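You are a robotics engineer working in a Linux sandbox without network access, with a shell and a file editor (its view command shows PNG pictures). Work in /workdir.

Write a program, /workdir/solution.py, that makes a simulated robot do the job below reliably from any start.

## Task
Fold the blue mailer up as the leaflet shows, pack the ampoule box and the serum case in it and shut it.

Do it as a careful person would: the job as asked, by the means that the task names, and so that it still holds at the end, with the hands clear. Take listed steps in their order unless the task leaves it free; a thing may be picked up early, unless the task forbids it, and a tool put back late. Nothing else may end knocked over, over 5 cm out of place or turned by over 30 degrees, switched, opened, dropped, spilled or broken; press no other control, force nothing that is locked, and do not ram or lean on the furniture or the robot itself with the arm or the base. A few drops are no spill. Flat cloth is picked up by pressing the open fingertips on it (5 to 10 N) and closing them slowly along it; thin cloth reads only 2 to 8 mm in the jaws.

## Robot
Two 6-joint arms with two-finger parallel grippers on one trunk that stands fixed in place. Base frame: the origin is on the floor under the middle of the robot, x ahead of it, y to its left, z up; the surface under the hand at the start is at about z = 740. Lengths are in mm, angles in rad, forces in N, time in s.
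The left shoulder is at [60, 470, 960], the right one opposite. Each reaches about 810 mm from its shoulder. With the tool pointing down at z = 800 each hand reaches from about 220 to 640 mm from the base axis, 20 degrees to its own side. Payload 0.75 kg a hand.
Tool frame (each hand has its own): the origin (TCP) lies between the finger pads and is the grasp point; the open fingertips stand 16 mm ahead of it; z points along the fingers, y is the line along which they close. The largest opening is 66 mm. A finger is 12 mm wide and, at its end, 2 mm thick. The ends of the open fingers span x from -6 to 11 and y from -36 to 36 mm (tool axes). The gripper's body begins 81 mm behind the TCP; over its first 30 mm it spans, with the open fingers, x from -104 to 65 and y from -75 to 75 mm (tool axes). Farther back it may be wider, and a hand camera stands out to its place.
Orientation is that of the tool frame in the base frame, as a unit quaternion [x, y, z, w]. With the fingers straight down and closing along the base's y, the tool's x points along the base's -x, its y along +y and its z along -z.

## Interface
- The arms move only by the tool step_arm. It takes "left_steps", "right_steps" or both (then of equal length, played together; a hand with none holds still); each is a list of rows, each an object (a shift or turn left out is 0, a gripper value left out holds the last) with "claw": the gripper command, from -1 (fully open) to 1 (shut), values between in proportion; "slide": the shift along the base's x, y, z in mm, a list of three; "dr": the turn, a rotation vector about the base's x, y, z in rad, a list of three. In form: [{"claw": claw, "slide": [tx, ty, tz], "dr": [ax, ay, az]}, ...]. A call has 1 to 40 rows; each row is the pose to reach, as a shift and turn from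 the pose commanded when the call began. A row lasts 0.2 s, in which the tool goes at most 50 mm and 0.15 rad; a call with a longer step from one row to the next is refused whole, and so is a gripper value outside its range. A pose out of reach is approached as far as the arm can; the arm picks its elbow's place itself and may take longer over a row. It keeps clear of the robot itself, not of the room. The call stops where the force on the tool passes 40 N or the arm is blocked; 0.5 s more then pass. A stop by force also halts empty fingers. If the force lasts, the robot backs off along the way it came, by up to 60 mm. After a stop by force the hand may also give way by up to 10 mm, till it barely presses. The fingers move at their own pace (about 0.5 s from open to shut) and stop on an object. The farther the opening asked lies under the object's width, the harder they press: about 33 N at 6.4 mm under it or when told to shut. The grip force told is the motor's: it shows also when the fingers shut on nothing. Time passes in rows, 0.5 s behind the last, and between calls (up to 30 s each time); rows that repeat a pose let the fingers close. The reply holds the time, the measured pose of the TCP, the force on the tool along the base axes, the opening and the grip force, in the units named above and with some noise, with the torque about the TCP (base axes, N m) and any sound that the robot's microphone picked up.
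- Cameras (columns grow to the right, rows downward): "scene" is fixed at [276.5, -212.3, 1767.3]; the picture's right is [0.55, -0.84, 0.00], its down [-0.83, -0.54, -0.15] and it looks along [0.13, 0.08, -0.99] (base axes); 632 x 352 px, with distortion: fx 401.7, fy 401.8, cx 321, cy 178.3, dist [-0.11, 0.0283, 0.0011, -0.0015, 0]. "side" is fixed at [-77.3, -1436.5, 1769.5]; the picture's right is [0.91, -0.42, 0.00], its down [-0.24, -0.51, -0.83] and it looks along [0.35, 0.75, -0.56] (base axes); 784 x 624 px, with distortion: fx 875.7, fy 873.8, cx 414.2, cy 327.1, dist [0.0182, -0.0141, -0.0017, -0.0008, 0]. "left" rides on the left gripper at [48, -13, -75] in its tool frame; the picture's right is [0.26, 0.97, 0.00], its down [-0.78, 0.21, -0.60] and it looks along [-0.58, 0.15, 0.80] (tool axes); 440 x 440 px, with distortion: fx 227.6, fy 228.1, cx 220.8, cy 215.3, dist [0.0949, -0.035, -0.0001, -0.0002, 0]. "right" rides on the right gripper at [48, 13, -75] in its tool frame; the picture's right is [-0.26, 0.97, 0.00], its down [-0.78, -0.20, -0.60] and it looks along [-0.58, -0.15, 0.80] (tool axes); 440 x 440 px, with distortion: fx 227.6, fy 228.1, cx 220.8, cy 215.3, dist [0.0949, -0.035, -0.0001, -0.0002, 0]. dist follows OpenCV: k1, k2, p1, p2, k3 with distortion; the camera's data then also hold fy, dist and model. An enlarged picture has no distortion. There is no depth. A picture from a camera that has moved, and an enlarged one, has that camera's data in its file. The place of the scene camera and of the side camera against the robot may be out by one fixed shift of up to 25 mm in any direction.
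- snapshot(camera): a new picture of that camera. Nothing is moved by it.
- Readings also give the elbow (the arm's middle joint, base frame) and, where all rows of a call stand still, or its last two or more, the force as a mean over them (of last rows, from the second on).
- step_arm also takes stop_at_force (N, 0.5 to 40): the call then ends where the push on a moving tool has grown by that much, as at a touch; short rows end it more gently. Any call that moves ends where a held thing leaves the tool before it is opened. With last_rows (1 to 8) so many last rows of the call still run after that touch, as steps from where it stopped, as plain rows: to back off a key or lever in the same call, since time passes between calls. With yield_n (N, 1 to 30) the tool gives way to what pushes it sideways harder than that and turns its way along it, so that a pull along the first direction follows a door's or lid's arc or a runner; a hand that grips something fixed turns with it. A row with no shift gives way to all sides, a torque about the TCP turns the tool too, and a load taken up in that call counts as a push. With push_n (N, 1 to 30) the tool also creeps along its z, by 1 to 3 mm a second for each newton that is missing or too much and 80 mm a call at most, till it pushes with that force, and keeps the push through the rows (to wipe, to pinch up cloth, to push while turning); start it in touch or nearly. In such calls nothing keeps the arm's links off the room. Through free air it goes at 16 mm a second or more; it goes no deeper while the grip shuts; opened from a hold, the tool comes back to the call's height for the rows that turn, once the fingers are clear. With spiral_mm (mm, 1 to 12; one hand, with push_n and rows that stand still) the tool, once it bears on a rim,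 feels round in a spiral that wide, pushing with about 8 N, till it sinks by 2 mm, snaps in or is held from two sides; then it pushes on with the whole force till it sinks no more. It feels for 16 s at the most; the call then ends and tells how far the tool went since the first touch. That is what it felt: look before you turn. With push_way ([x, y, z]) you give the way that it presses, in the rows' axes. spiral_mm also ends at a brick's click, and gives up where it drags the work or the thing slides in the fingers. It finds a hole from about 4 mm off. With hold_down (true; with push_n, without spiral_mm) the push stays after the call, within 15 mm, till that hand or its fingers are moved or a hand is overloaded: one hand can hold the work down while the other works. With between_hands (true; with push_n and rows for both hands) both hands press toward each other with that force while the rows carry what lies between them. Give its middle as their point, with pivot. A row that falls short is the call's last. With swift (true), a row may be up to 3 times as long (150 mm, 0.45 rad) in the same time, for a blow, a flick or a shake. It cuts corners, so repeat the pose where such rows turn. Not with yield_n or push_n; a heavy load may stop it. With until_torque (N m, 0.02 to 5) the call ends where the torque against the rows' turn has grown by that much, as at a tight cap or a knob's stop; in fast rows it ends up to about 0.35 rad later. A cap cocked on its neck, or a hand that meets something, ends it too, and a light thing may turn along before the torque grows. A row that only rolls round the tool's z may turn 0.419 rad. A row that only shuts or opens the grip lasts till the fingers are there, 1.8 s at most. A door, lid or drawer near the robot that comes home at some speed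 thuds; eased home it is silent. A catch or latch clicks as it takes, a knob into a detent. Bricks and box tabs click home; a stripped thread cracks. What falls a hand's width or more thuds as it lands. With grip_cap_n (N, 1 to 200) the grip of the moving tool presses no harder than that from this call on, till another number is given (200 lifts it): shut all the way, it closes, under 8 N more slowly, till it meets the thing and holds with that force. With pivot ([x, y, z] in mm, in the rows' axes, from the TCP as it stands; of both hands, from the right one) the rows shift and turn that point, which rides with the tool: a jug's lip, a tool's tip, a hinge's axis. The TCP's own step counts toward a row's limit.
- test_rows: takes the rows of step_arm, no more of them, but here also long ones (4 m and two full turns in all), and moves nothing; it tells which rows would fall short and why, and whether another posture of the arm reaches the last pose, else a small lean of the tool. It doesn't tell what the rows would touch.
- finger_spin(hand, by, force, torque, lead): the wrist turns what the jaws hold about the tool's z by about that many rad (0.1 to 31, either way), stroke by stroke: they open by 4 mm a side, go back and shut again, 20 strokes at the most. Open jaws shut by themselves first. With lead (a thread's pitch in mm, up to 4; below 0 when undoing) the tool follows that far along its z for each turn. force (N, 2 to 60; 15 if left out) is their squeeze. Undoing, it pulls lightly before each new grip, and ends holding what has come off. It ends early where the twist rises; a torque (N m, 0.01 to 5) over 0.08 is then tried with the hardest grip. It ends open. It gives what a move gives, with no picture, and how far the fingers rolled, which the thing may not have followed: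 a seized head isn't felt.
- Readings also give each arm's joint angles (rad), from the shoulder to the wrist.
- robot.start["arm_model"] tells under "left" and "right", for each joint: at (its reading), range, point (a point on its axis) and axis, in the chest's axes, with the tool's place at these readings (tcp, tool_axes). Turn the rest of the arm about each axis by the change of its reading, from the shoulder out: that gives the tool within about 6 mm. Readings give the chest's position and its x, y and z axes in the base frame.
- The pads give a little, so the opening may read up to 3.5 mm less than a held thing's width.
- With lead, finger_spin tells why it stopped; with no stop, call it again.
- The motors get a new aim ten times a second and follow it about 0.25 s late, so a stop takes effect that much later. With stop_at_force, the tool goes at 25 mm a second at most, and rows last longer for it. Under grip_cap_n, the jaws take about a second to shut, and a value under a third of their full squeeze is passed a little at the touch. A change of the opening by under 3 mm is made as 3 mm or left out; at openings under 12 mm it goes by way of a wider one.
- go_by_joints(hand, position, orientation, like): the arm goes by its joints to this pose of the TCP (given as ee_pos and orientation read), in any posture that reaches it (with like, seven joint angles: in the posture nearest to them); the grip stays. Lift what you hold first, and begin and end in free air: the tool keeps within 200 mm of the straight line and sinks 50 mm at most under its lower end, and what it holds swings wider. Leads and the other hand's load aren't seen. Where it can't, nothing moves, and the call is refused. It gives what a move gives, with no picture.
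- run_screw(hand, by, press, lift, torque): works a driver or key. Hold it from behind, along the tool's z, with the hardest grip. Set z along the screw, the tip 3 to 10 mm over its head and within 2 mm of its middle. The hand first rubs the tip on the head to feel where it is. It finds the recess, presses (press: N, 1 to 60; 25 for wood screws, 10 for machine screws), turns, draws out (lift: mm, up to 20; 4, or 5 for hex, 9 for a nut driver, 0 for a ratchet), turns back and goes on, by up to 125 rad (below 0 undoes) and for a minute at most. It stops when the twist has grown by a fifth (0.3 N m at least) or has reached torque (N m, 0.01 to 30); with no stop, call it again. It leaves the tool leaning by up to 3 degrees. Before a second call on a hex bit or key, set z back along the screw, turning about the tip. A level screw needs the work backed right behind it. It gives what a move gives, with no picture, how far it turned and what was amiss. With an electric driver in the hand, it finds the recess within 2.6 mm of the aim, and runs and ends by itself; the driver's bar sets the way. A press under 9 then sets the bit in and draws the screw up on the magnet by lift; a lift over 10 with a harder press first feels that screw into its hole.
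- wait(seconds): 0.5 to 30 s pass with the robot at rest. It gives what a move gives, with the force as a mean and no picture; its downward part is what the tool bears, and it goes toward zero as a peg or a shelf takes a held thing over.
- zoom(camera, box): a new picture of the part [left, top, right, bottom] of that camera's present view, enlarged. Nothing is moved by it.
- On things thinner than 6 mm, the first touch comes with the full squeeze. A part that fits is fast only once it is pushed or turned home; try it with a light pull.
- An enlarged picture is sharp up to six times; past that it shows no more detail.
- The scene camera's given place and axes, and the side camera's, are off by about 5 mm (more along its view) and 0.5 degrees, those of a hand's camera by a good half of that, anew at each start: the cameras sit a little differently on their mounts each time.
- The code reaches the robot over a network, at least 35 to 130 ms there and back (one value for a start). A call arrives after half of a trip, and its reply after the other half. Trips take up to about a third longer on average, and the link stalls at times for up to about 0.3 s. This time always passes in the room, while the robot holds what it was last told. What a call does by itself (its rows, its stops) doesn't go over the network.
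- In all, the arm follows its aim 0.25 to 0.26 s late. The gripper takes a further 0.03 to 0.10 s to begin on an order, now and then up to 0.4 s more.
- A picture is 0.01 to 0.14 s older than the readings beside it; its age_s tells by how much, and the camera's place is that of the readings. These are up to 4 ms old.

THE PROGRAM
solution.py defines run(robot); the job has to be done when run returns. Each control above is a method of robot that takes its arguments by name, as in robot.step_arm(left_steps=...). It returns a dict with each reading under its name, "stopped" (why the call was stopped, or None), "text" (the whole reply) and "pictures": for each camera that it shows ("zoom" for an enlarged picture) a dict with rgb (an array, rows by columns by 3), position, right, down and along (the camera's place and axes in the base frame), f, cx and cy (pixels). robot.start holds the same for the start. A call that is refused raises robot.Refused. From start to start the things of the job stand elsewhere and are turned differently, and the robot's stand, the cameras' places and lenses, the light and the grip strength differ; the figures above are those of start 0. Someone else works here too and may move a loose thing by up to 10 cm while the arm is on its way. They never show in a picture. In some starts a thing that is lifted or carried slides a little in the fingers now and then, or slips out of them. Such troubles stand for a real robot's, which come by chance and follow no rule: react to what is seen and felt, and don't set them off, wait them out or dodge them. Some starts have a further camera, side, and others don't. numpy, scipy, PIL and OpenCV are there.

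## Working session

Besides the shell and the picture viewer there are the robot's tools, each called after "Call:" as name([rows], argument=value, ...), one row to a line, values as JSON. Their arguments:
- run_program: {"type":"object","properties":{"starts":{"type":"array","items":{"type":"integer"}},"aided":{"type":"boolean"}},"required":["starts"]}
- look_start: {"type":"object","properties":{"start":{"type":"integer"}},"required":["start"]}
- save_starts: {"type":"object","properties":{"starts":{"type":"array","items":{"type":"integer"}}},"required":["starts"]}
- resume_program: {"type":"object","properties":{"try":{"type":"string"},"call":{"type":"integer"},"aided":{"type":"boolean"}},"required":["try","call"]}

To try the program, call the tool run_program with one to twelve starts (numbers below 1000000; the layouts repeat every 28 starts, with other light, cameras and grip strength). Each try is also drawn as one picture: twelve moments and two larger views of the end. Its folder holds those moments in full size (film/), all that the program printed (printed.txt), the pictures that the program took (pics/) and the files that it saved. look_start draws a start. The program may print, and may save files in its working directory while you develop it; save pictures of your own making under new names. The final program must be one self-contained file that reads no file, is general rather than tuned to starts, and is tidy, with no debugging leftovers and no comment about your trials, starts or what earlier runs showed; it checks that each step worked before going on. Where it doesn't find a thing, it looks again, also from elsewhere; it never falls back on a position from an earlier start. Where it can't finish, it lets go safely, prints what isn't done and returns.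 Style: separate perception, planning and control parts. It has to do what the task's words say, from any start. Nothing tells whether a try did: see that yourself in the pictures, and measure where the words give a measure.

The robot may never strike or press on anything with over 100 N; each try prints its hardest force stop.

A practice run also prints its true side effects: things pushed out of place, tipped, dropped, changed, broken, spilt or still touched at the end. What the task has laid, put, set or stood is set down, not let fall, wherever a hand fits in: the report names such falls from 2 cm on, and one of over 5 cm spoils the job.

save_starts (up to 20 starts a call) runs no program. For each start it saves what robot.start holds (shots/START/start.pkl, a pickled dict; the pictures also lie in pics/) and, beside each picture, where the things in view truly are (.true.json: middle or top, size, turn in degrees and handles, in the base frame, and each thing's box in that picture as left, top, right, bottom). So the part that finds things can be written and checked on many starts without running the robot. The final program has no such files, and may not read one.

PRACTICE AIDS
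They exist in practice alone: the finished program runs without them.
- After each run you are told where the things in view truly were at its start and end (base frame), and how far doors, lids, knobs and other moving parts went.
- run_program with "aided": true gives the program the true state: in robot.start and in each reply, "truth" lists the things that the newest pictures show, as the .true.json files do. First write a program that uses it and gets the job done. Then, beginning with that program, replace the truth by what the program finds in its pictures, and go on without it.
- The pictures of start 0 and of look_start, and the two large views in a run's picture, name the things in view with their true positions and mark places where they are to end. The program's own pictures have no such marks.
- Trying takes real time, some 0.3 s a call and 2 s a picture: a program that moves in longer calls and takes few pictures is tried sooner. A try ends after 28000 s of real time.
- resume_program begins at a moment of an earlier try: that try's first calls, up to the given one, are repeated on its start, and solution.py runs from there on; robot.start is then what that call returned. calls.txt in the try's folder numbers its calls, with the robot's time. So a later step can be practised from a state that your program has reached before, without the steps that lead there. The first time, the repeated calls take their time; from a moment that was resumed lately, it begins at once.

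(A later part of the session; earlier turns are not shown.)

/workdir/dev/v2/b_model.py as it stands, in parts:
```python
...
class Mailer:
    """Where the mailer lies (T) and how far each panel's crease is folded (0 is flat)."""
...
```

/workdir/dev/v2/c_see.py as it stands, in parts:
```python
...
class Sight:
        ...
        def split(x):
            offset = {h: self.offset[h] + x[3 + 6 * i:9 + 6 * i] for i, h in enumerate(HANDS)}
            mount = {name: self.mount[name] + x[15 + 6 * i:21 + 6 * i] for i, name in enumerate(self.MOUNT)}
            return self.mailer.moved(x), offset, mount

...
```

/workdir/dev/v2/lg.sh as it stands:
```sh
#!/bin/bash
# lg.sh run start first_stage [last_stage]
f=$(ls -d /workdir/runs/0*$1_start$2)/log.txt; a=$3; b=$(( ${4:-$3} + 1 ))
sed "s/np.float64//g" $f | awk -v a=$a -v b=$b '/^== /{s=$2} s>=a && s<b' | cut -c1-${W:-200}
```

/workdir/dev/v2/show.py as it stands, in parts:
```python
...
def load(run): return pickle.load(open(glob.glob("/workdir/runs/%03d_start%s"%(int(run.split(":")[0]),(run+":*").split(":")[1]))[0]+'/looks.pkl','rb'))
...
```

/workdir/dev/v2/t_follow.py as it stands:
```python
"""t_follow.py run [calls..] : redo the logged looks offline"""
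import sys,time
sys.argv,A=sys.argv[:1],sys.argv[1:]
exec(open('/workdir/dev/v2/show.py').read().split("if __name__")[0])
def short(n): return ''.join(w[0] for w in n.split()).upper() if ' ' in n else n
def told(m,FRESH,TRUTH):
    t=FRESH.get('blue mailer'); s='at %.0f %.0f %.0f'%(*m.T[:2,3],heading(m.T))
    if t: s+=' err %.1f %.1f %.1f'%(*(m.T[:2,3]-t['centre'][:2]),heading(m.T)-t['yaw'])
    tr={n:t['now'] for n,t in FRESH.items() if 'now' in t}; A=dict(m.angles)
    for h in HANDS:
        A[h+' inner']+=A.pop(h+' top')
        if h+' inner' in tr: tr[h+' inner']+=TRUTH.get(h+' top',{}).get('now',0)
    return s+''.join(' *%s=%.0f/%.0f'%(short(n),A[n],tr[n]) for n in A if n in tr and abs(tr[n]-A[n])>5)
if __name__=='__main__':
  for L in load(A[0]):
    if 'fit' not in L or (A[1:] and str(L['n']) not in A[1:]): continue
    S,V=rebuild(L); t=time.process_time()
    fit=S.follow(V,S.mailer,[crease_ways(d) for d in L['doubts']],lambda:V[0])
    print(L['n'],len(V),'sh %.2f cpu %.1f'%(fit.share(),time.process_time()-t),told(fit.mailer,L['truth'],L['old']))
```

View /workdir/tmp/a.png

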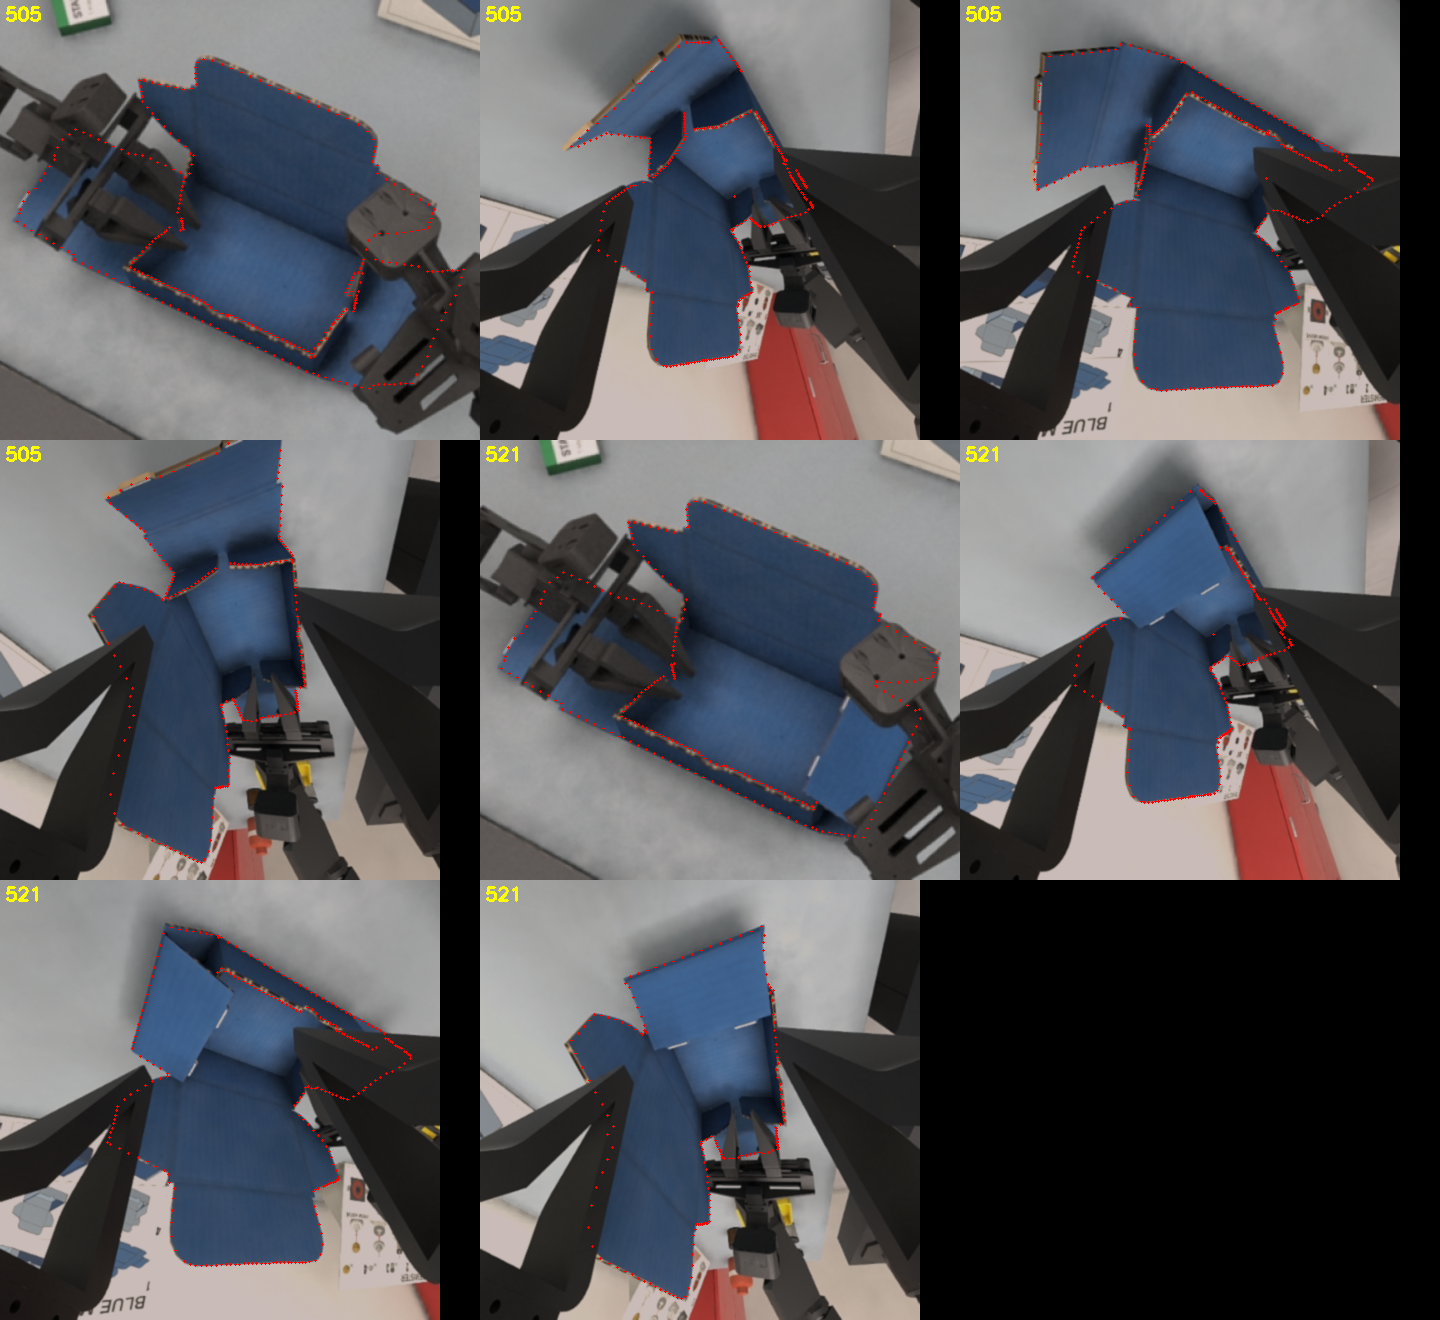

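```bash
cd /workdir; grep -a -A40 "right rolls\|right roll_side" runs/063_start1/log.txt | grep -a "peek\|heard\|rolls\|look" | head -24 | cut -c1-220; grep -a -h "peek" runs/04[6-8]*/log.txt 2>/dev/null | head -5 | cut -c1-200; grep -n "def roll_b" -A42 dev/job.py | cut -c1-200
```

```text
178:def roll_b(rig, h):
179-    s = Side(rig, h); B = s.Bp; shot = lambda t: see(rig, t, (-SIDE[h] * 90, 0, 45), 90)
180-    goto(rig, h, shifted(B(52, 55, 8), s.B.vec([110, -20, 30])))
181-    rig.move(h, [shifted(B(52, 55, 8, n=25), UP * 20), B(52, 55, 8, n=12)], 15, claw=-1); rig.learn(h)
182-    rig.move(h, [B(*k) for k in dense([(52, 55, 8), (60, 65, 8), (75, 80, 8), (90, 100, 8), (90, 120, 5), (90, 140, 0)])], 15); shot('B140')
183-    O = [36, 32, 28, 24, 20, 16, 12, 8, 4, 0, 0, 0]
184-    s.B.run([B(90, 140, 0, o) for o in (60, 52, 45, 40)] + [s.pose([96, 0, 28], 0, max(o, 9) / 2, 14) for o in O], claw=[claw(o) for o in [60, 52, 45, 40] + O], push=-UP * 2); state(rig, 'squeezed
185-    for z, F in ((26, 8), (24, 14), (22, 20)):
186-        s.B.run([s.pose([96, 0, z], 0, 4.5, 14)] * 3, push=-UP * F); print('   grip', rig.now[h + '_finger_force'], rig.now[h + '_opening']); state(rig)
187-    rig.move(h, s.pose([96, 0, 26], 0, 4, 14), claw=claw(30), hold=3)
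188-    rig.move(h, s.pose([96, 0, 85], 0, 4, 14), 20); shot('rolled')
189-def wall_top(rig, h, F=18):
190-    return press(rig, h, 87, -20, (-10,), (30, 24), F=F, op=36, z=66)
191-def item_grip(c, yaw, lean=14):
192-    R = rot(UP, rad(yaw)) @ rot(XAXIS, rad(lean)) @ orient(XAXIS, 0)
193-    return frame(R, np.array(c) - R @ [2.5, 0, 16] - UP * 4)
194-def pack(rig, h, t, X, nudge_to=None):
195-    M = rig.sight.mailer.T; yaw = deg(math.atan2(M[1, 0], M[0, 0])); B = Bench(rig, h)
196-    b = item_grip(apply(M, [X, 4, 12]), yaw)
197-    a = max((item_grip([*t['centre'][:2], 749], t['yaw'] + s) for s in (90, -90)), key=lambda T: min(1, ease(h, [T, shifted(T, UP * 110)], NEAR)))
198-    goto(rig, h, shifted(a, UP * 70), claw=-1); rig.move(h, shifted(a, UP * 25), 15); rig.learn(h); rig.move(h, a, 10)
199-    rig.move(h, a, claw=claw(46), hold=4); op = rig.now[h + '_opening']; print('   grip', op, rig.now[h + '_finger_force'])
200-    rig.move(h, shifted(a, UP * 110), 20)
201-    goto(rig, h, shifted(b, B.vec([170, -30, 100]))); rig.move(h, [shifted(b, UP * 95), shifted(b, UP * 70)], 20); rig.learn(h)
202-    print('   ', clear(rig.sight.mailer, b, 57))
203-    rig.move(h, shifted(b, UP * 8), 15); rig.move(h, b, 4); rig.move(h, b, claw=claw(op + 7), hold=3); rig.move(h, shifted(b, UP * 40), 10)
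204-    rig.move(h, [shifted(b, UP * 95), shifted(b, B.vec([170, -30, 100]))], 25)
205-def shove(rig, x0, x1):
206-    h = 'right'; s = Side(rig, h); P = lambda x, z: s.pose([x, 4, z], 8, 0, 14)
207-    goto(rig, h, P(190, 110), claw=1); rig.move(h, [P(x0 + 15, 100), P(x0 + 15, 30)], 20); rig.learn(h)
208-    rig.move(h, [P(x0 + 12, 11), P(x1 + 5.5, 11), P(x0 + 15, 14)], 5); rig.move(h, [P(x0 + 15, 100), P(190, 110)], 25)
209-def seat(rig, h, F=20):
210-    s = Side(rig, h); P = lambda z: s.pose([87, 0, z], 0, 0, 14)
211-    goto(rig, h, shifted(P(110), s.B.vec([110, -20, 0])), claw=1); rig.move(h, [P(100), P(75)], 20); rig.learn(h)
212-    s.B.run([P(70), P(66), P(66), P(66), P(66), P(66)], push=np.outer([0, 0, .3, .7, 1, 1], -UP * F)); rep(rig, h, 'top'); state(rig, 'seat')
213-    rig.move(h, [P(70), P(100), shifted(P(110), s.B.vec([110, -20, 0]))], 25)
214-def lid_at(B, name, p, **ang):
215-    return on(name, {'back': B.angle('back'), 'lid': B.angle('lid'), **{k.replace('wing', 'right wing'): v for k, v in ang.items()}}, p)
216-R_WING = R_of(180, 72, 180)
217-def fold_tuck(rig, h, top=112):
218-    B = Bench(rig, h); lean = B.angle('back') + B.angle('lid') - 90
219-    P = lambda t, out=0: B.pose(rot(XAXIS, rad(t + lean)) @ R_of(180, 88, 0), lid_at(B, 'tuck', [58 + out, 234.9 + 30, 1.5], tuck=t))
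220-    goto(rig, h, P(0, 110), claw=claw(36)); rig.move(h, P(0, 25), 25); rig.learn(h); rig.move(h, P(0), 10); rig.move(h, P(0), claw=1, hold=3); print('   pinch', rig.now[h + '_opening'], rig.now[h 
```

```bash
cd /workdir; for s in 2 5 6 9; do echo "## $s"; dev/v2/lg.sh 66 $s 11 12 | cut -c1-200; done
```

```text
## 2
== 11 folding the lid's flaps (call 579, t 1259)
 581 > right holds wall top, aslant
 588 look l v2 sh 0.91 0.93~0.7 0.93~0.7 at 391 -57 -90 err -0.1 -4.6 -0.8 lid=0/-0 LW=-0/0
 588 > left bend_wing (104,)
 598 look l v2 sh 0.90 0.93~0.7 0.81~0.5 at 390 -57 -90 err -0.1 -3.9 -0.7 lid=-2/-1 LW=48/50
 598 > left wing (2,)
 607 look l v2 sh 0.91 0.90~0.8 0.80~0.7 at 394 -60 -92 err 0.5 -3.6 -0.1 lid=-2/-1 LW=89/91
 610 > left holds wall top, aslant
 619 look r v3 sh 0.82 0.77~0.9 0.72~0.6 at 396 -58 -92 err 2.6 -1.9 -1.0 lid=-1/-1 tuck=-0/0
 619 > right tuck 
 629 look r v2 sh 0.79 0.85~1.5 0.91~0.6 at 393 -58 -92 err 0.1 -2.9 -0.5 lid=2/1 tuck=52/53
 632 look r v2 sh 0.81 0.83~1.1 0.75~0.7 at 394 -57 -92 err 1.0 -2.2 -0.6 lid=4/1 RW=-1/-3
 632 > right wing (2,)
 641 look r v2 sh 0.73 0.69~1.5 0.67~0.7 at 394 -57 -92 err 1.8 -1.9 -0.7 lid=2/-1 RW=92/92
== 12 shutting the lid (call 642, t 1393)
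 645 look r v2 sh 0.78 0.89~1.1 0.95~0.5 at 392 -57 -92 err 0.3 -2.1 -0.8 lid=2/-1 tuck=50/52
 661 look r v2 sh 0.90 0.80~0.5 0.92~0.8 at 405 -58 -91 err 3.8 -2.6 -0.3 lid=46/48 tuck=64/62
 662 > left holds wall top
 666 > right holds wall top
 677 look r v2 sh 0.93 at 390 -61 -93 err 1.7 -1.6 -0.9
 677 > left holds wall top, aslant
 684 look r v2 sh 0.87 0.80~0.6 0.76~1.4 at 391 -62 -93 err 3.3 -3.3 -0.0 lid=47/48 tuck=68/61
 700 look r v2 sh 0.87 0.78~0.6 0.82~0.8 at 403 -60 -90 err 2.4 -2.3 -0.7 lid=50/52 tuck=66/62
 701 > left holds wall top
 705 > right holds wall top
 716 look r v2 sh 0.92 at 390 -59 -94 err 1.3 -1.1 -0.9
 716 > left holds wall top, aslant
 725 look r v3 sh 0.93 0.93~0.4 0.95~0.5 at 392 -61 -94 err 3.8 -2.6 -0.1 lid=49/51 tuck=63/61
 741 look r v2 sh 0.85 0.74~1.2 0.81~0.8 at 391 -60 -93 err 3.2 -2.0 -0.5 lid=86/91 tuck=89/88
The mailer is folded, packed and shut.
 741 WITHDRAW it did not come out right
end call 744 t 1627 cpu 133
## 5
== 11 folding the lid's flaps (call 590, t 1261)
 592 > right holds wall top, aslant
 599 look l v2 sh 0.97 0.97~0.4 0.95~0.4 at 381 -52 -90 err 3.3 -0.5 0.6 lid=0/-0 LW=0/1
 599 > left bend_wing (104,)
 609 look l v2 sh 0.96 0.95~0.7 0.88~0.4 at 381 -53 -90 err 4.0 -1.0 0.9 lid=-1/-1 LW=49/50
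 609 > left wing (2,)
 618 look l v2 sh 0.95 0.95~0.8 0.88~0.4 at 381 -53 -90 err 3.7 -0.1 1.0 lid=-3/-2 LW=89/90
 621 > left holds wall top, aslant
 628 look r v2 sh 0.92 0.92~0.8 0.89~0.6 at 381 -48 -90 err 4.0 5.4 1.1 TILT 1 lid=-2/-2 tuck=1/0
 628 > right tuck 
 638 look r v2 sh 0.91 0.96~0.8 0.95~0.4 at 380 -49 -90 err 3.1 2.9 0.2 lid=-1/-1 tuck=52/54
 641 look r v2 sh 0.96 0.96~0.7 0.96~0.5 at 381 -48 -90 err 3.9 2.7 0.1 lid=-1/-1 RW=-3/-3
 641 > right wing (2,)
 657 look r v4 sh 0.49 0.40~0.7 0.38~0.8 at 381 -48 -90 err 19.9 -9.3 11.1 lid=-1/2 RW=95/4
 657 WITHDRAW the mailer is not clearly seen
 673 look r v4 sh 0.00 at 381 -48 -90 err 16.9 -10.3 11.1 *RW=95/4
 673 WITHDRAW the mailer is not clearly seen
 686 look r v4 sh 0.05 at 381 -48 -90 err 16.9 -10.3 11.1 *RW=95/4
 686 WITHDRAW the mailer is not clearly seen
 699 look r v4 sh 0.22 at 381 -48 -90 err 16.9 -10.3 11.1 *RW=95/4
 699 WITHDRAW the mailer is not clearly seen
 712 look r v4 sh 0.00 at 381 -48 -90 err 16.9 -10.3 11.1 *RW=95/4
 712 WITHDRAW the mailer is not clearly seen
 725 look r v4 sh 0.20 at 381 -48 -90 err 16.9 -10.3 11.1 *RW=95/4
 725 WITHDRAW the mailer is not clearly seen
Stopped while folding the lid's flaps: the mailer is not clearly seen.
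Not done: folding the lid's flaps; shutting the lid.
 728 WITHDRAW the mailer is not clearly seen
end call 730 t 1654 cpu 301
## 6
== 11 folding the lid's flaps (call 541, t 1168)
 543 > right holds wall top, aslant
 545 WITHDRAW the mailer has moved
 551 look r v2 sh 0.91 at 389 -38 -87 err 0.1 -2.2 -0.6
 552 > left holds wall top
 556 > right holds wall top
 567 look r v2 sh 0.88 at 381 -57 -90 err -0.3 -2.6 -0.5
 567 > right holds wall top, aslant
 574 look l v2 sh 0.78 0.80~0.8 0.73~0.8 at 380 -58 -90 err -0.2 -4.5 -0.4 TILT 2 lid=1/-0 LW=0/0
 574 > left bend_wing (104,)
 584 look l v2 sh 0.89 0.95~0.9 0.92~0.5 at 379 -60 -90 err -0.2 -4.0 0.2 TILT 1 lid=-0/-1 LW=48/49
 584 > left wing (2,)
 593 look l v2 sh 0.86 0.89~0.8 0.78~0.7 at 380 -69 -90 err -0.4 -3.6 -0.1 TILT 1 lid=-3/-1 LW=90/91
 596 > left holds wall top, aslant
 603 look r v2 sh 0.84 0.90~1.3 0.82~0.8 at 378 -68 -91 err -0.7 -1.5 -0.7 lid=-2/-1 tuck=1/0
 603 > right tuck 
 613 look r v2 sh 0.85 0.85~1.3 0.82~0.6 at 378 -67 -90 err -1.2 -1.7 -0.3 lid=1/2 tuck=52/52
 616 look r v2 sh 0.82 0.84~0.6 0.57~0.6 at 379 -66 -90 err -0.3 -1.5 -0.4 lid=3/2 RW=-3/-4
 616 > right wing (2,)
 632 look r v4 sh 0.00 0.00~1.0 0.00~9.0 at 379 -66 -90 err 24.7 1.5 14.6 TILT 9 lid=3/2 RW=95/19
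 632 WITHDRAW the mailer is not clearly seen
 648 look r v4 sh 0.49 at 379 -66 -90 err 47.7 -40.5 27.6 *RW=95/19
 648 WITHDRAW the mailer is not clearly seen
 655 look r v2 sh 0.82 at 329 -28 -118 err -1.7 -2.3 0.0
 655 WITHDRAW the mailer is not clearly seen
 660 look r v2 sh 0.82 at 329 -28 -118
 660 WITHDRAW the mailer is not clearly seen
 662 look r v2 sh 0.82 at 329 -28 -118
 662 WITHDRAW the mailer is not clearly seen
 664 look r v2 sh 0.82 at 329 -28 -118
 664 WITHDRAW the mailer is not clearly seen
Stopped while folding the lid's flaps: the mailer is not clearly seen.
Not done: folding the lid's flaps; shutting the lid.
 666 WITHDRAW the mailer is not clearly seen
end call 668 t 1453 cpu 162
## 9
== 11 folding the lid's flaps (call 525, t 1135)
 527 > right holds wall top, aslant
 529 WITHDRAW the mailer has moved
 535 look r v2 sh 0.90 at 385 -43 -89 err -0.6 -2.1 -0.6
 535 > right holds wall top, aslant
 542 look l v2 sh 0.93 0.97~0.9 0.93~0.7 at 385 -43 -88 err -0.7 -2.2 -0.2 lid=1/-0 LW=1/1
 542 > left bend_wing (104,)
 552 look l v2 sh 0.90 0.90~1.0 0.90~0.5 at 386 -44 -88 err -0.4 -3.2 -0.1 lid=1/0 LW=49/50
 552 > left wing (2,)
 561 look l v2 sh 0.89 0.88~1.2 0.71~0.7 at 386 -44 -88 err -0.8 -3.1 -0.2 lid=-1/-2 LW=91/92
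 564 > left holds wall top, aslant
 571 look r v2 sh 0.93 0.98~1.0 0.97~0.7 at 385 -42 -89 err -0.8 -1.2 -0.5 lid=-1/-2 tuck=0/0
 571 > right tuck 
 581 look r v2 sh 0.94 0.99~1.3 0.98~0.5 at 386 -42 -88 err -1.4 -2.1 -0.9 lid=0/-0 tuck=52/54
 584 look r v2 sh 0.94 0.98~1.2 0.94~0.7 at 385 -42 -88 err -1.9 -1.5 -1.0 lid=0/-0 RW=-2/-3
 584 > right wing (2,)
 593 look r v2 sh 0.92 0.95~0.8 0.95~0.4 at 385 -41 -88 err -2.0 -1.3 0.0 lid=-3/-1 RW=89/90
== 12 shutting the lid (call 594, t 1277)
 597 look r v2 sh 0.92 0.93~1.1 0.96~0.5 at 385 -42 -88 err -1.8 -1.8 -0.0 lid=-4/-1 tuck=53/53
 617 look r v4 sh 0.97 0.96~0.6 0.97~0.4 at 384 -44 -88 err -1.0 -2.0 -0.3 lid=90/91 tuck=87/88
The mailer is folded, packed and shut.
 617 WITHDRAW it did not come out right
end call 620 t 1338 cpu 117
```

```bash
cd /workdir; for s in 2 7 5; do echo "## $s"; dev/v2/lg.sh 66 $s 4 | sed 's/ [01]\.[0-9][0-9]~[0-9.]*//g; s/(the readings are from after the//' | cut -c1-170; done;  for s in 5 2; do echo "## $s"; dev/v2/lg.sh 66 $s 9 10 | cut -c1-170; done; echo; dev/v2/lg.sh 66 7 1 | cut -c1-150
```

```text
## 2
== 4 folding the front wall (call 232, t 453)
 233 > left holds floor back
 240 look r v2 sh 0.96 at 381 -61 -90 err 1.8 -1.5 -0.8 front=-2/0
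 240 > right pry ('front',)
   STOPPED call 245 stopped in row 2 (left hand): the force on the tool passed its limit at 40 N   [-0.6, 2.5, 6.5] [-2.7, -2.4, 1.8] ['act', 'g', 'work', 'perform']
 245 WITHDRAW stopped in row 2 (left hand): the force on the tool passed its limit at 40 N (the readings
 256 look r v2 sh 0.95 at 384 -62 -89 err 2.0 -2.7 -0.4
 256 > left holds floor back
 263 look r v2 sh 0.95 at 384 -71 -89 err 2.5 -1.6 -0.2 front=-1/1
 263 > right pry ('front',)
 278 look r v2 sh 0.93 at 385 -72 -89 err 3.0 -2.5 -0.9 front=14/15
 281 > left holds floor back
 288 look r v2 sh 0.92 at 384 -68 -89 err 2.8 -2.2 -1.1 front=14/15
 288 > right front 
 298 look r v2 sh 0.90 at 382 -69 -89 err 1.4 -2.9 -0.8 front=68/68
## 7
== 4 folding the front wall (call 261, t 496)
 262 > left holds floor back
 269 look r v2 sh 0.95 at 376 -60 -90 err 7.9 4.5 0.3 front=-1/0
 269 > right pry ('front',)
 284 look r v2 sh 0.91 at 376 -61 -90 err 7.9 4.0 0.4 front=-1/0
 284 > right pry ('front',)
   STOPPED call 294 stopped in row 3 (left hand): the force on the tool passed its limit at 40 N   [2.3, -1.5, -0.5] [-2.5, -2.1, 2.1] ['act', 'g', 'work', 'perform']
 294 WITHDRAW stopped in row 3 (left hand): the force on the tool passed its limit at 40 N (the readings
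 305 look r v2 sh 0.95 at 375 -60 -89 err 7.7 4.5 0.3
 305 > left holds floor back
 312 look r v2 sh 0.96 at 376 -64 -89 err 8.9 4.6 0.2 front=-1/1
 312 > right pry ('front',)
 327 look r v2 sh 0.91 at 376 -65 -89 err 7.9 3.6 0.4 front=-1/-0
 327 > right pry ('front',)
 342 look r v2 sh 0.90 at 376 -65 -89 err 8.0 3.7 0.4 front=-1/0
 342 > right pry ('front',)
 357 look r v2 sh 0.91 at 377 -65 -88 err 8.8 3.6 0.7 front=19/20
 357 > right front 
 367 look r v2 sh 0.91 at 376 -65 -88 err 7.8 4.2 0.8 front=69/69
## 5
== 4 folding the front wall (call 213, t 411)
 214 > left holds floor back
 221 look r v2 sh 0.90 at 373 -59 -89 err 5.6 1.7 0.7 front=-1/0
 221 > right pry ('front',)
 236 look r v2 sh 0.85 at 373 -60 -89 err 4.1 1.1 0.3 front=17/17
 236 > right front 
 246 look r v2 sh 0.84 at 373 -59 -88 err 4.4 1.7 0.9 front=67/67
## 5
== 9 packing the ampoule box (call 443, t 1011)
 449 look l v2 sh 0.93 at 373 -46 -89 err 4.7 1.9 0.6
 452  ampoule box [554.  249.5 749. ] 43 ('true', [553.0, 243.0, 749.0], 44.0, 0)
 455  ampoule box [554.5 247.  749. ] 45 ('true', [553.0, 243.0, 749.0], 44.0, 0)
 458  ampoule box [555. 247. 749.] 44 ('true', [553.0, 243.0, 749.0], 44.0, 0)
 462 grip 50.4 held [ 5.2  1.7 11.6] true [ 1.8  1.1 10.8] 0
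 465 grip 50.4 held [ 5.2  1.7 11.6] true [ 2.5  1.2 11. ] 0
 469 grip 50.4 held [ 5.2  1.7 11.6] true [1.8 2.3 7.8] 24
   STOPPED call 470 stopped in row 7 (left hand): the force on the tool passed its limit at 40 N (the readings are from after the  [1.6, -2.9, 5.0] [0.2, -0.4, 1.6] ['pac
 470 WITHDRAW stopped in row 7 (left hand): the force on the tool passed its limit at 40 N (the readings
 482 look r v2 sh 0.96 at 376 -100 -95 err 4.6 1.0 0.2
 483 > left holds wall top
 487 > right holds wall top
 498 look r v2 sh 0.94 at 382 -58 -90 err 4.7 2.0 0.9
 501 look l v2 sh 0.93 at 381 -58 -90 err 4.4 2.0 1.1
 504  ampoule box [392. -37. 752.] 2 ('true', [386.0, -42.0, 752.0], 2.0, 180)
 509  ampoule box [389.5 -39.  752. ] 2 ('true', [386.0, -42.0, 752.0], 2.0, 180)
 512  ampoule box [389.5 -39.  752. ] 2 ('true', [386.0, -42.0, 752.0], 2.0, 180)
 516 grip 50.4 held [ 5.  -0.7 10.6] true [2.4 2.2 9.9] 180
 519 grip 50.4 held [ 5.  -0.7 10.6] true [2.4 1.7 9.2] 180
 523 grip 50.4 held [ 5.  -0.7 10.6] true [2.8 2.8 9.6] 180
 530  ampoule box [384.8 -31.5 752. ] 0 ('true', [381.0, -34.0, 752.0], 0.0, 180)
 535 look r v2 sh 0.94 at 382 -57 -90 err 5.3 1.6 0.8
 535 > right shove ((-0.1617066243741796), -18)
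 542 look r v2 sh 0.95 at 382 -51 -91 err 4.0 2.2 0.3
 544  ampoule box [387.  -16.9 752. ] -0 ('true', [383.0, -20.0, 752.0], -2.0, 180)
 547 look r v2 sh 0.94 at 382 -51 -91 err 3.9 2.1 0.4
 547 > right shove ((-7.880965087249642), -18)
 554 look r v2 sh 0.95 at 382 -50 -91 err 4.0 1.5 0.3
 556  ampoule box [388.  -9. 752.] -4 ('true', [383.0, -12.0, 752.0], -4.0, 180)
== 10 packing the serum case (call 557, t 1212)
 561 look r v2 sh 0.93 at 382 -50 -91 err 4.2 1.5 0.3
 564  serum case [ 381.  -468.5  749. ] 76 ('true', [373.0, -468.0, 749.0], 77.0, 0)
 567  serum case [ 380.  -465.5  749. ] 78 ('true', [373.0, -468.0, 749.0], 77.0, 0)
 570  serum case [ 380. -466.  749.] 78 ('true', [373.0, -468.0, 749.0], 77.0, 0)
 574 grip 50.0 held [ 3.   1.3 10.7] true [-0.7 -6.   9.9] 0
 577 grip 50.0 held [ 3.   1.3 10.7] true [ 0.  -6.4  8.9] 1
 582 grip 50.0 held [ 3.   1.3 10.7] true [0.5 2.7 9.9] 1
 589  serum case [385.4 -75.5 752. ] -1 ('true', [382.0, -77.0, 752.0], -1.0, 0)
## 2
== 9 packing the ampoule box (call 499, t 1135)
 505 look l v2 sh 0.95 at 388 -58 -92 err 1.7 -2.1 -0.2
 508  ampoule box [561.  253.5 749. ] 44 ('true', [554.0, 250.0, 749.0], 45.0, 0)
 511  ampoule box [556.5 249.  749. ] 45 ('true', [554.0, 250.0, 749.0], 45.0, 0)
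 514  ampoule box [556. 248. 749.] 45 ('true', [554.0, 250.0, 749.0], 45.0, 0)
 518 grip 50.4 held [ 3.6 -0.6 10.9] true [ 4.3 -4.2 11.1] 0
 521 grip 50.4 held [ 3.6 -0.6 10.9] true [ 4.3 -4.  10.7] 0
 525 grip 50.4 held [ 3.6 -0.6 10.9] true [ 2.6 -2.3  9.7] 0
 532  ampoule box [389.2 -31.2 752. ] -2 ('true', [389.0, -29.0, 752.0], -2.0, 0)
 537 look r v2 sh 0.90 at 390 -59 -92 err 3.1 -2.5 -0.5
 537 > right shove ((-0.6054635027509434), -18)
 544 look r v2 sh 0.92 at 390 -57 -93 err 2.3 -2.4 -0.6
 546  ampoule box [392.3 -17.1 752. ] -6 ('true', [390.0, -17.0, 752.0], -6.0, 0)
== 10 packing the serum case (call 547, t 1219)
 551 look r v2 sh 0.92 at 390 -57 -93 err 2.2 -2.3 -0.6
 554  serum case [ 237.5 -464.   749. ] 47 ('true', [243.0, -462.0, 749.0], 47.0, 0)
 557  serum case [ 236. -462.  749.] 46 ('true', [243.0, -462.0, 749.0], 47.0, 0)
 560  serum case [ 236.5 -462.   749. ] 46 ('true', [243.0, -462.0, 749.0], 47.0, 0)
 564 grip 50.0 held [ 3.6 -0.6 11.6] true [-0.8 -2.5 10.5] 0
 567 grip 50.0 held [ 3.6 -0.6 11.6] true [-0.1 -3.4 10. ] 1
 571 grip 50.0 held [ 3.6 -0.6 11.6] true [-2.4 -2.  10.2] 0
 578  serum case [387.6 -82.5 752. ] -2 ('true', [386.0, -80.0, 752.0], 178.0, 0)

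== 1 making room (call 42, t 89)
 45  ampoule box [301.  152.5 749. ] 160 ('true', [299.0, 147.0, 749.0], 164.0, 0)
 47  ampoule box [301.5 153.5 749. ] 158 ('true', [299.0, 147.0, 749.0], 164.0, 0)
 51  ampoule box [303.  151.5 749. ] 164 ('true', [299.0, 147.0, 749.0], 164.0, 0)
 54  ampoule box [258.  180.5 749. ] -17 ('true', [253.0, 176.0, 749.0], 162.0, 0)
 54 WITHDRAW the ampoule box has moved
 61  ampoule box [256. 185. 749.] 162 ('true', [253.0, 176.0, 749.0], 162.0, 0)
 63  ampoule box [256. 185. 749.] 162 ('true', [253.0, 176.0, 749.0], 162.0, 0)
 66  ampoule box [257. 180. 749.] 163 ('true', [253.0, 176.0, 749.0], 162.0, 0)
 69  ampoule box [256.5 180.  749. ] 162 ('true', [253.0, 176.0, 749.0], 162.0, 0)
 73 grip 50.6 held [ 3.8  1.5 10. ] true [ 5.6 -4.4 10.4] 0
 76 grip 50.6 held [ 3.8  1.5 10. ] true [ 5.4 -4.4 10.5] 0
 80 grip 50.6 held [ 3.8  1.5 10. ] true [-6.7  1.4 19.4] 3
 88  ampoule box [555. 254. 749.] 45 ('true', [549.0, 241.0, 749.0], 45.0, 0)
 90  serum case [ 417. -438.  749.] -8 ('true', [404.0, -445.0, 749.0], -10.0, 0)
 93 look r v2 sh 0.94 at 394 -110 -120 err 8.5 4.5 0.7
 95 look r v2 sh 0.94 at 393 -110 -120 err 8.5 4.6 0.7
 96 > left holds outer wall
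 100 > right holds outer wall
 111 look r v2 sh 0.94 at 340 -74 -97 err 8.1 4.0 0.6
 112 > left holds outer wall
 116 > right holds outer wall
 127 look r v2 sh 0.94 at 331 -70 -93 err 8.3 3.9 0.1
 128 > left holds outer wall
 132 > right holds outer wall
 143 look r v2 sh 0.95 at 325 -70 -91 err 7.8 3.8 0.6
```

```bash
cd /workdir; grep -n "def pry\|def edge_lift\|def nick" -A16 dev/job.py | cut -c1-220 | head -50; grep -n "front" dev/job.py | cut -c1-200 | head; python3 dev/v2/show.py 66:5 462 469 574 582; python3 - <<'EOF'
import cv2,pickle,numpy as np
ims=[]
for st,ns in ((5,(465,469,582)),(7,(76,80))):
    for L in pickle.load(open('/workdir/runs/066_start%d/looks.pkl'%st,'rb')):
        if 'held' in L and L['n'] in ns:
            col=[cv2.resize(cv2.imdecode(v[1],1)[:,:,::-1],(300,300),interpolation=cv2.INTER_AREA) for v in L['views']]; ims.append(np.vstack(col))
cv2.imwrite('/workdir/tmp/a.png',np.hstack(ims))
EOF
```

```text
44:def pry(rig, h, E, n, r, top, flip, names):
45-    B = Bench(rig, h); n = unit(n); E = np.array(E, float)
46-    R = orient(n * flip, -9 * flip)
47-    P = lambda a, out, dz=0: B.pose(R, E + n * ((r + out) * math.cos(rad(a)) - r) + UP * (1.5 + dz + (r + out) * math.sin(rad(a))), 33 * flip)
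48-    goto(rig, h, P(0, 15, 80), claw=-1)
49-    for k in range(3):
50-        for cap, A in ((4, [2, 4]), (5, np.linspace(3, top, 9))):
51-            rig.move(h, P(0, 6, 10), 15, claw=-1, hold=2); rig.learn(h)
52-            B.run([P(0, 4, 4), P(0, 4, 0), P(0, 4, -1.5), P(0, 4, -1.5)], push=np.outer([0, 0, .5, 1], -UP * 2))
53-            B.run([P(0, 3, -1.5)] * 5, claw=claw(44), push=-B.vec(n) * 1.5 - UP * 3, grip_cap_n=cap); o0 = rig.now[h + '_opening']
54-            B.run([P(a, 2) for a in A], push=-B.vec(n) * 2.5); o1 = rig.now[h + '_opening']
55-            if cap == 5: state(rig, 'lift op %.1f -> %.1f' % (o0, o1))
56-            rig.move(h, P(A[-1], 10), 3, claw=-1, hold=2)
57-        state(rig, '   rest')
58-        if sum(angles(rig)[k] for k in names) > 7: break
59-    rig.move(h, P(A[-1], 15, 40), grip_cap_n=200)
60-def carry(rig, h, A, B):
42:    print('   pin', clear(rig.sight.mailer.folded({'back': 90, 'front': 90}), T, op), rig.force(h))
89:def s_front(rig):
93:    pry(rig, h, [30, -121, 0], -YAXIS, 62, 39, -1, ['front'])
126:    for wall in ('back', 'front'):
142:    B = Bench(rig, h); wb, wf, eb, ef = (B.angle(n) for n in ('back', 'front', 'back ear', 'front ear'))
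143:    Pf = chamfer('front', wf, ef); w1 = next(w for w in np.arange(wb, 95) if np.linalg.norm(chamfer('back', w, eb) - Pf) < 71)
152:    G = [gpose(B, chamfer('back', w1 + (top - w1) * k, eb + (e1 - eb) * k), chamfer('front', wf + (top - wf) * k, ef + (e1 - ef) * k)) for k in t]
176:    rig.move(h, [P(90, 90, 52, 0, 10), P(70, 70, 52, 10, 10), P(50, 50, 52, 25, 10), P(40, 40, 52, 70, 10)], 15); fit(rig, {'back': 8, 'front': 8}, 'rest', shot=shot)
249:        R = Rf(f); front = lid_at(B, 'tuck', [X, 234.9 + r, -1.5], lid=f, tuck=t)
251:        op = np.linalg.solve(np.column_stack([R[1:, 1] * side, (a - b)[1:]]), (a - front)[1:])[0] if not wide else wide
```

View /workdir/tmp/a.png

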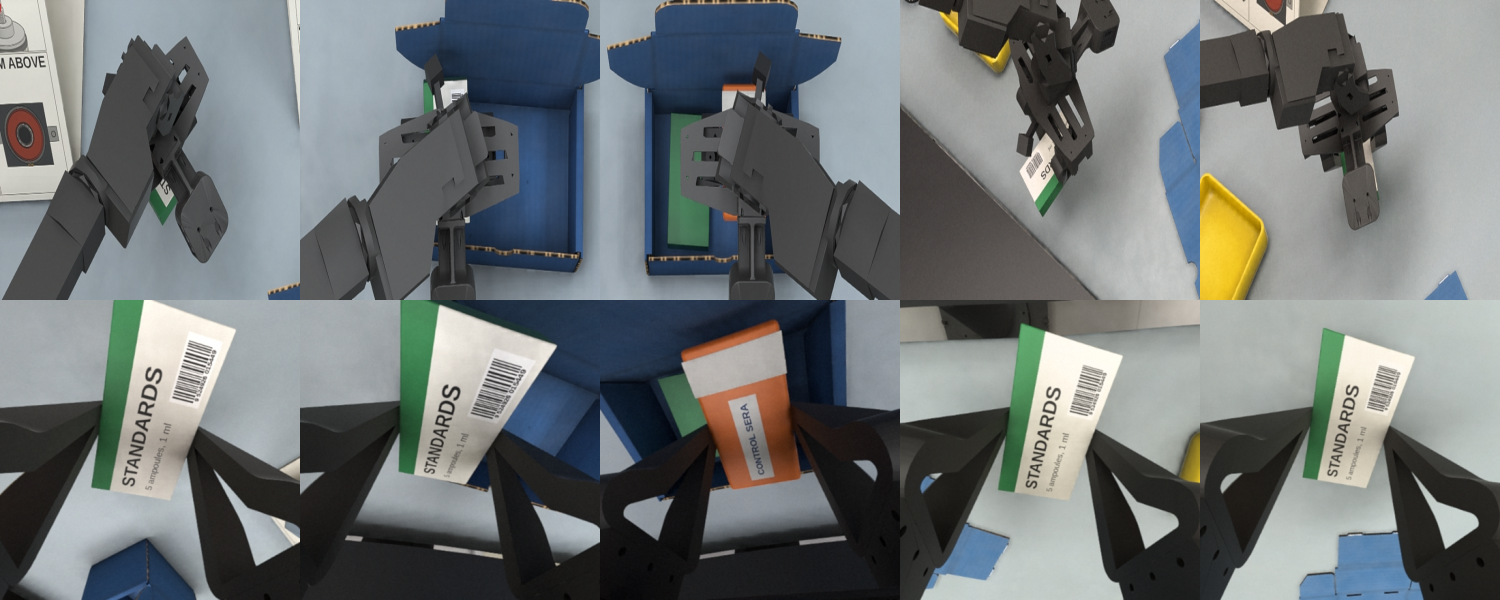

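```bash
cd /workdir/dev/v2
ls ../../runs/066_start5/pics | tail -32 | tr '\n' ' '; python3 - <<'EOF'
import sys; sys.argv=['x']
exec(open('/workdir/dev/v2/t_follow.py').read().split("if __name__=='__main__':\n  for")[0])
for run in ('66:5','66:6'):
  for L in load(run):
    if 'fit' in L and 640-20*(run=='66:6')<L['n']<690-30*(run=='66:6'):
        print(run,L['n'],len(L['views']),told(Mailer(*L['fit']),L['truth'],L['old']))
EOF
python3 show.py 66:5 653 665
```

```text
752_right.json 752_right.png 753_scene.json 753_scene.png 758_zoom.json 758_zoom.png 759_right.json 759_right.png 760_scene.json 760_scene.png 762_right.json 762_right.png 763_scene.json 763_scene.png 765_right.json 765_right.png 766_scene.json 766_scene.png 771_zoom.json 771_zoom.png 772_right.json 772_right.png 773_scene.json 773_scene.png 775_right.json 775_right.png 776_scene.json 776_scene.png 778_right.json 778_right.png 779_scene.json 779_scene.png 66:5 641 2 at 381 -48 -90 err 3.9 2.7 0.1
66:5 651 2 at 376 -40 79 err 15.0 -1.2 180.4 *front=72/90 *lid=18/2 *LFE=132/90 *LW=115/90 *RW=85/4
66:5 654 3 at 737 -344 -96 err 376.0 -305.0 5.0 *back=25/91 *RW=95/4
66:5 657 4 at 363 -37 79 err 2.3 1.9 180.3 *front=67/90 *lid=23/2 *tuck=46/52 *LFE=132/90 *LW=120/90 *RW=83/4
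66:5 667 2 at 737 -224 -78 err 373.0 -186.0 23.0 *back=60/91 *RW=95/4
66:5 670 3 at 737 -224 -78 err 373.0 -186.0 23.0 *back=45/91 *RW=95/4
66:5 673 4 at 737 -224 -78 err 373.0 -186.0 23.0 *back=45/91 *RW=95/4
66:5 680 2 at 737 -224 -78 err 373.0 -186.0 23.0 *back=45/91 *RW=95/4
66:5 683 3 at 737 -224 -78 err 373.3 -186.3 23.0 *back=45/91 *RW=95/4
66:5 686 4 at 737 -224 -78 err 372.7 -185.6 23.0 *back=45/91 *RW=95/4
66:6 626 2 at 122 -575 84 err -233.0 -509.0 188.0 *back=45/91 *RW=95/19
66:6 629 3 at 113 -560 93 err -242.0 -493.0 198.0 *back=45/91 *RW=95/19
66:6 632 4 at 116 -617 30 err -238.0 -549.0 135.0 *back=45/91 *RW=95/19
66:6 642 2 at 122 -521 102 err -224.0 -469.0 209.0 *back=60/91 *RW=95/22
66:6 645 3 at 143 -611 81 err -188.0 -585.0 199.0 *back=45/91 *RW=95/20
66:6 648 4 at 329 -28 -118 err -1.7 -2.4 -0.0
66:6 655 2 at 329 -28 -118 err -1.7 -2.3 0.0
```

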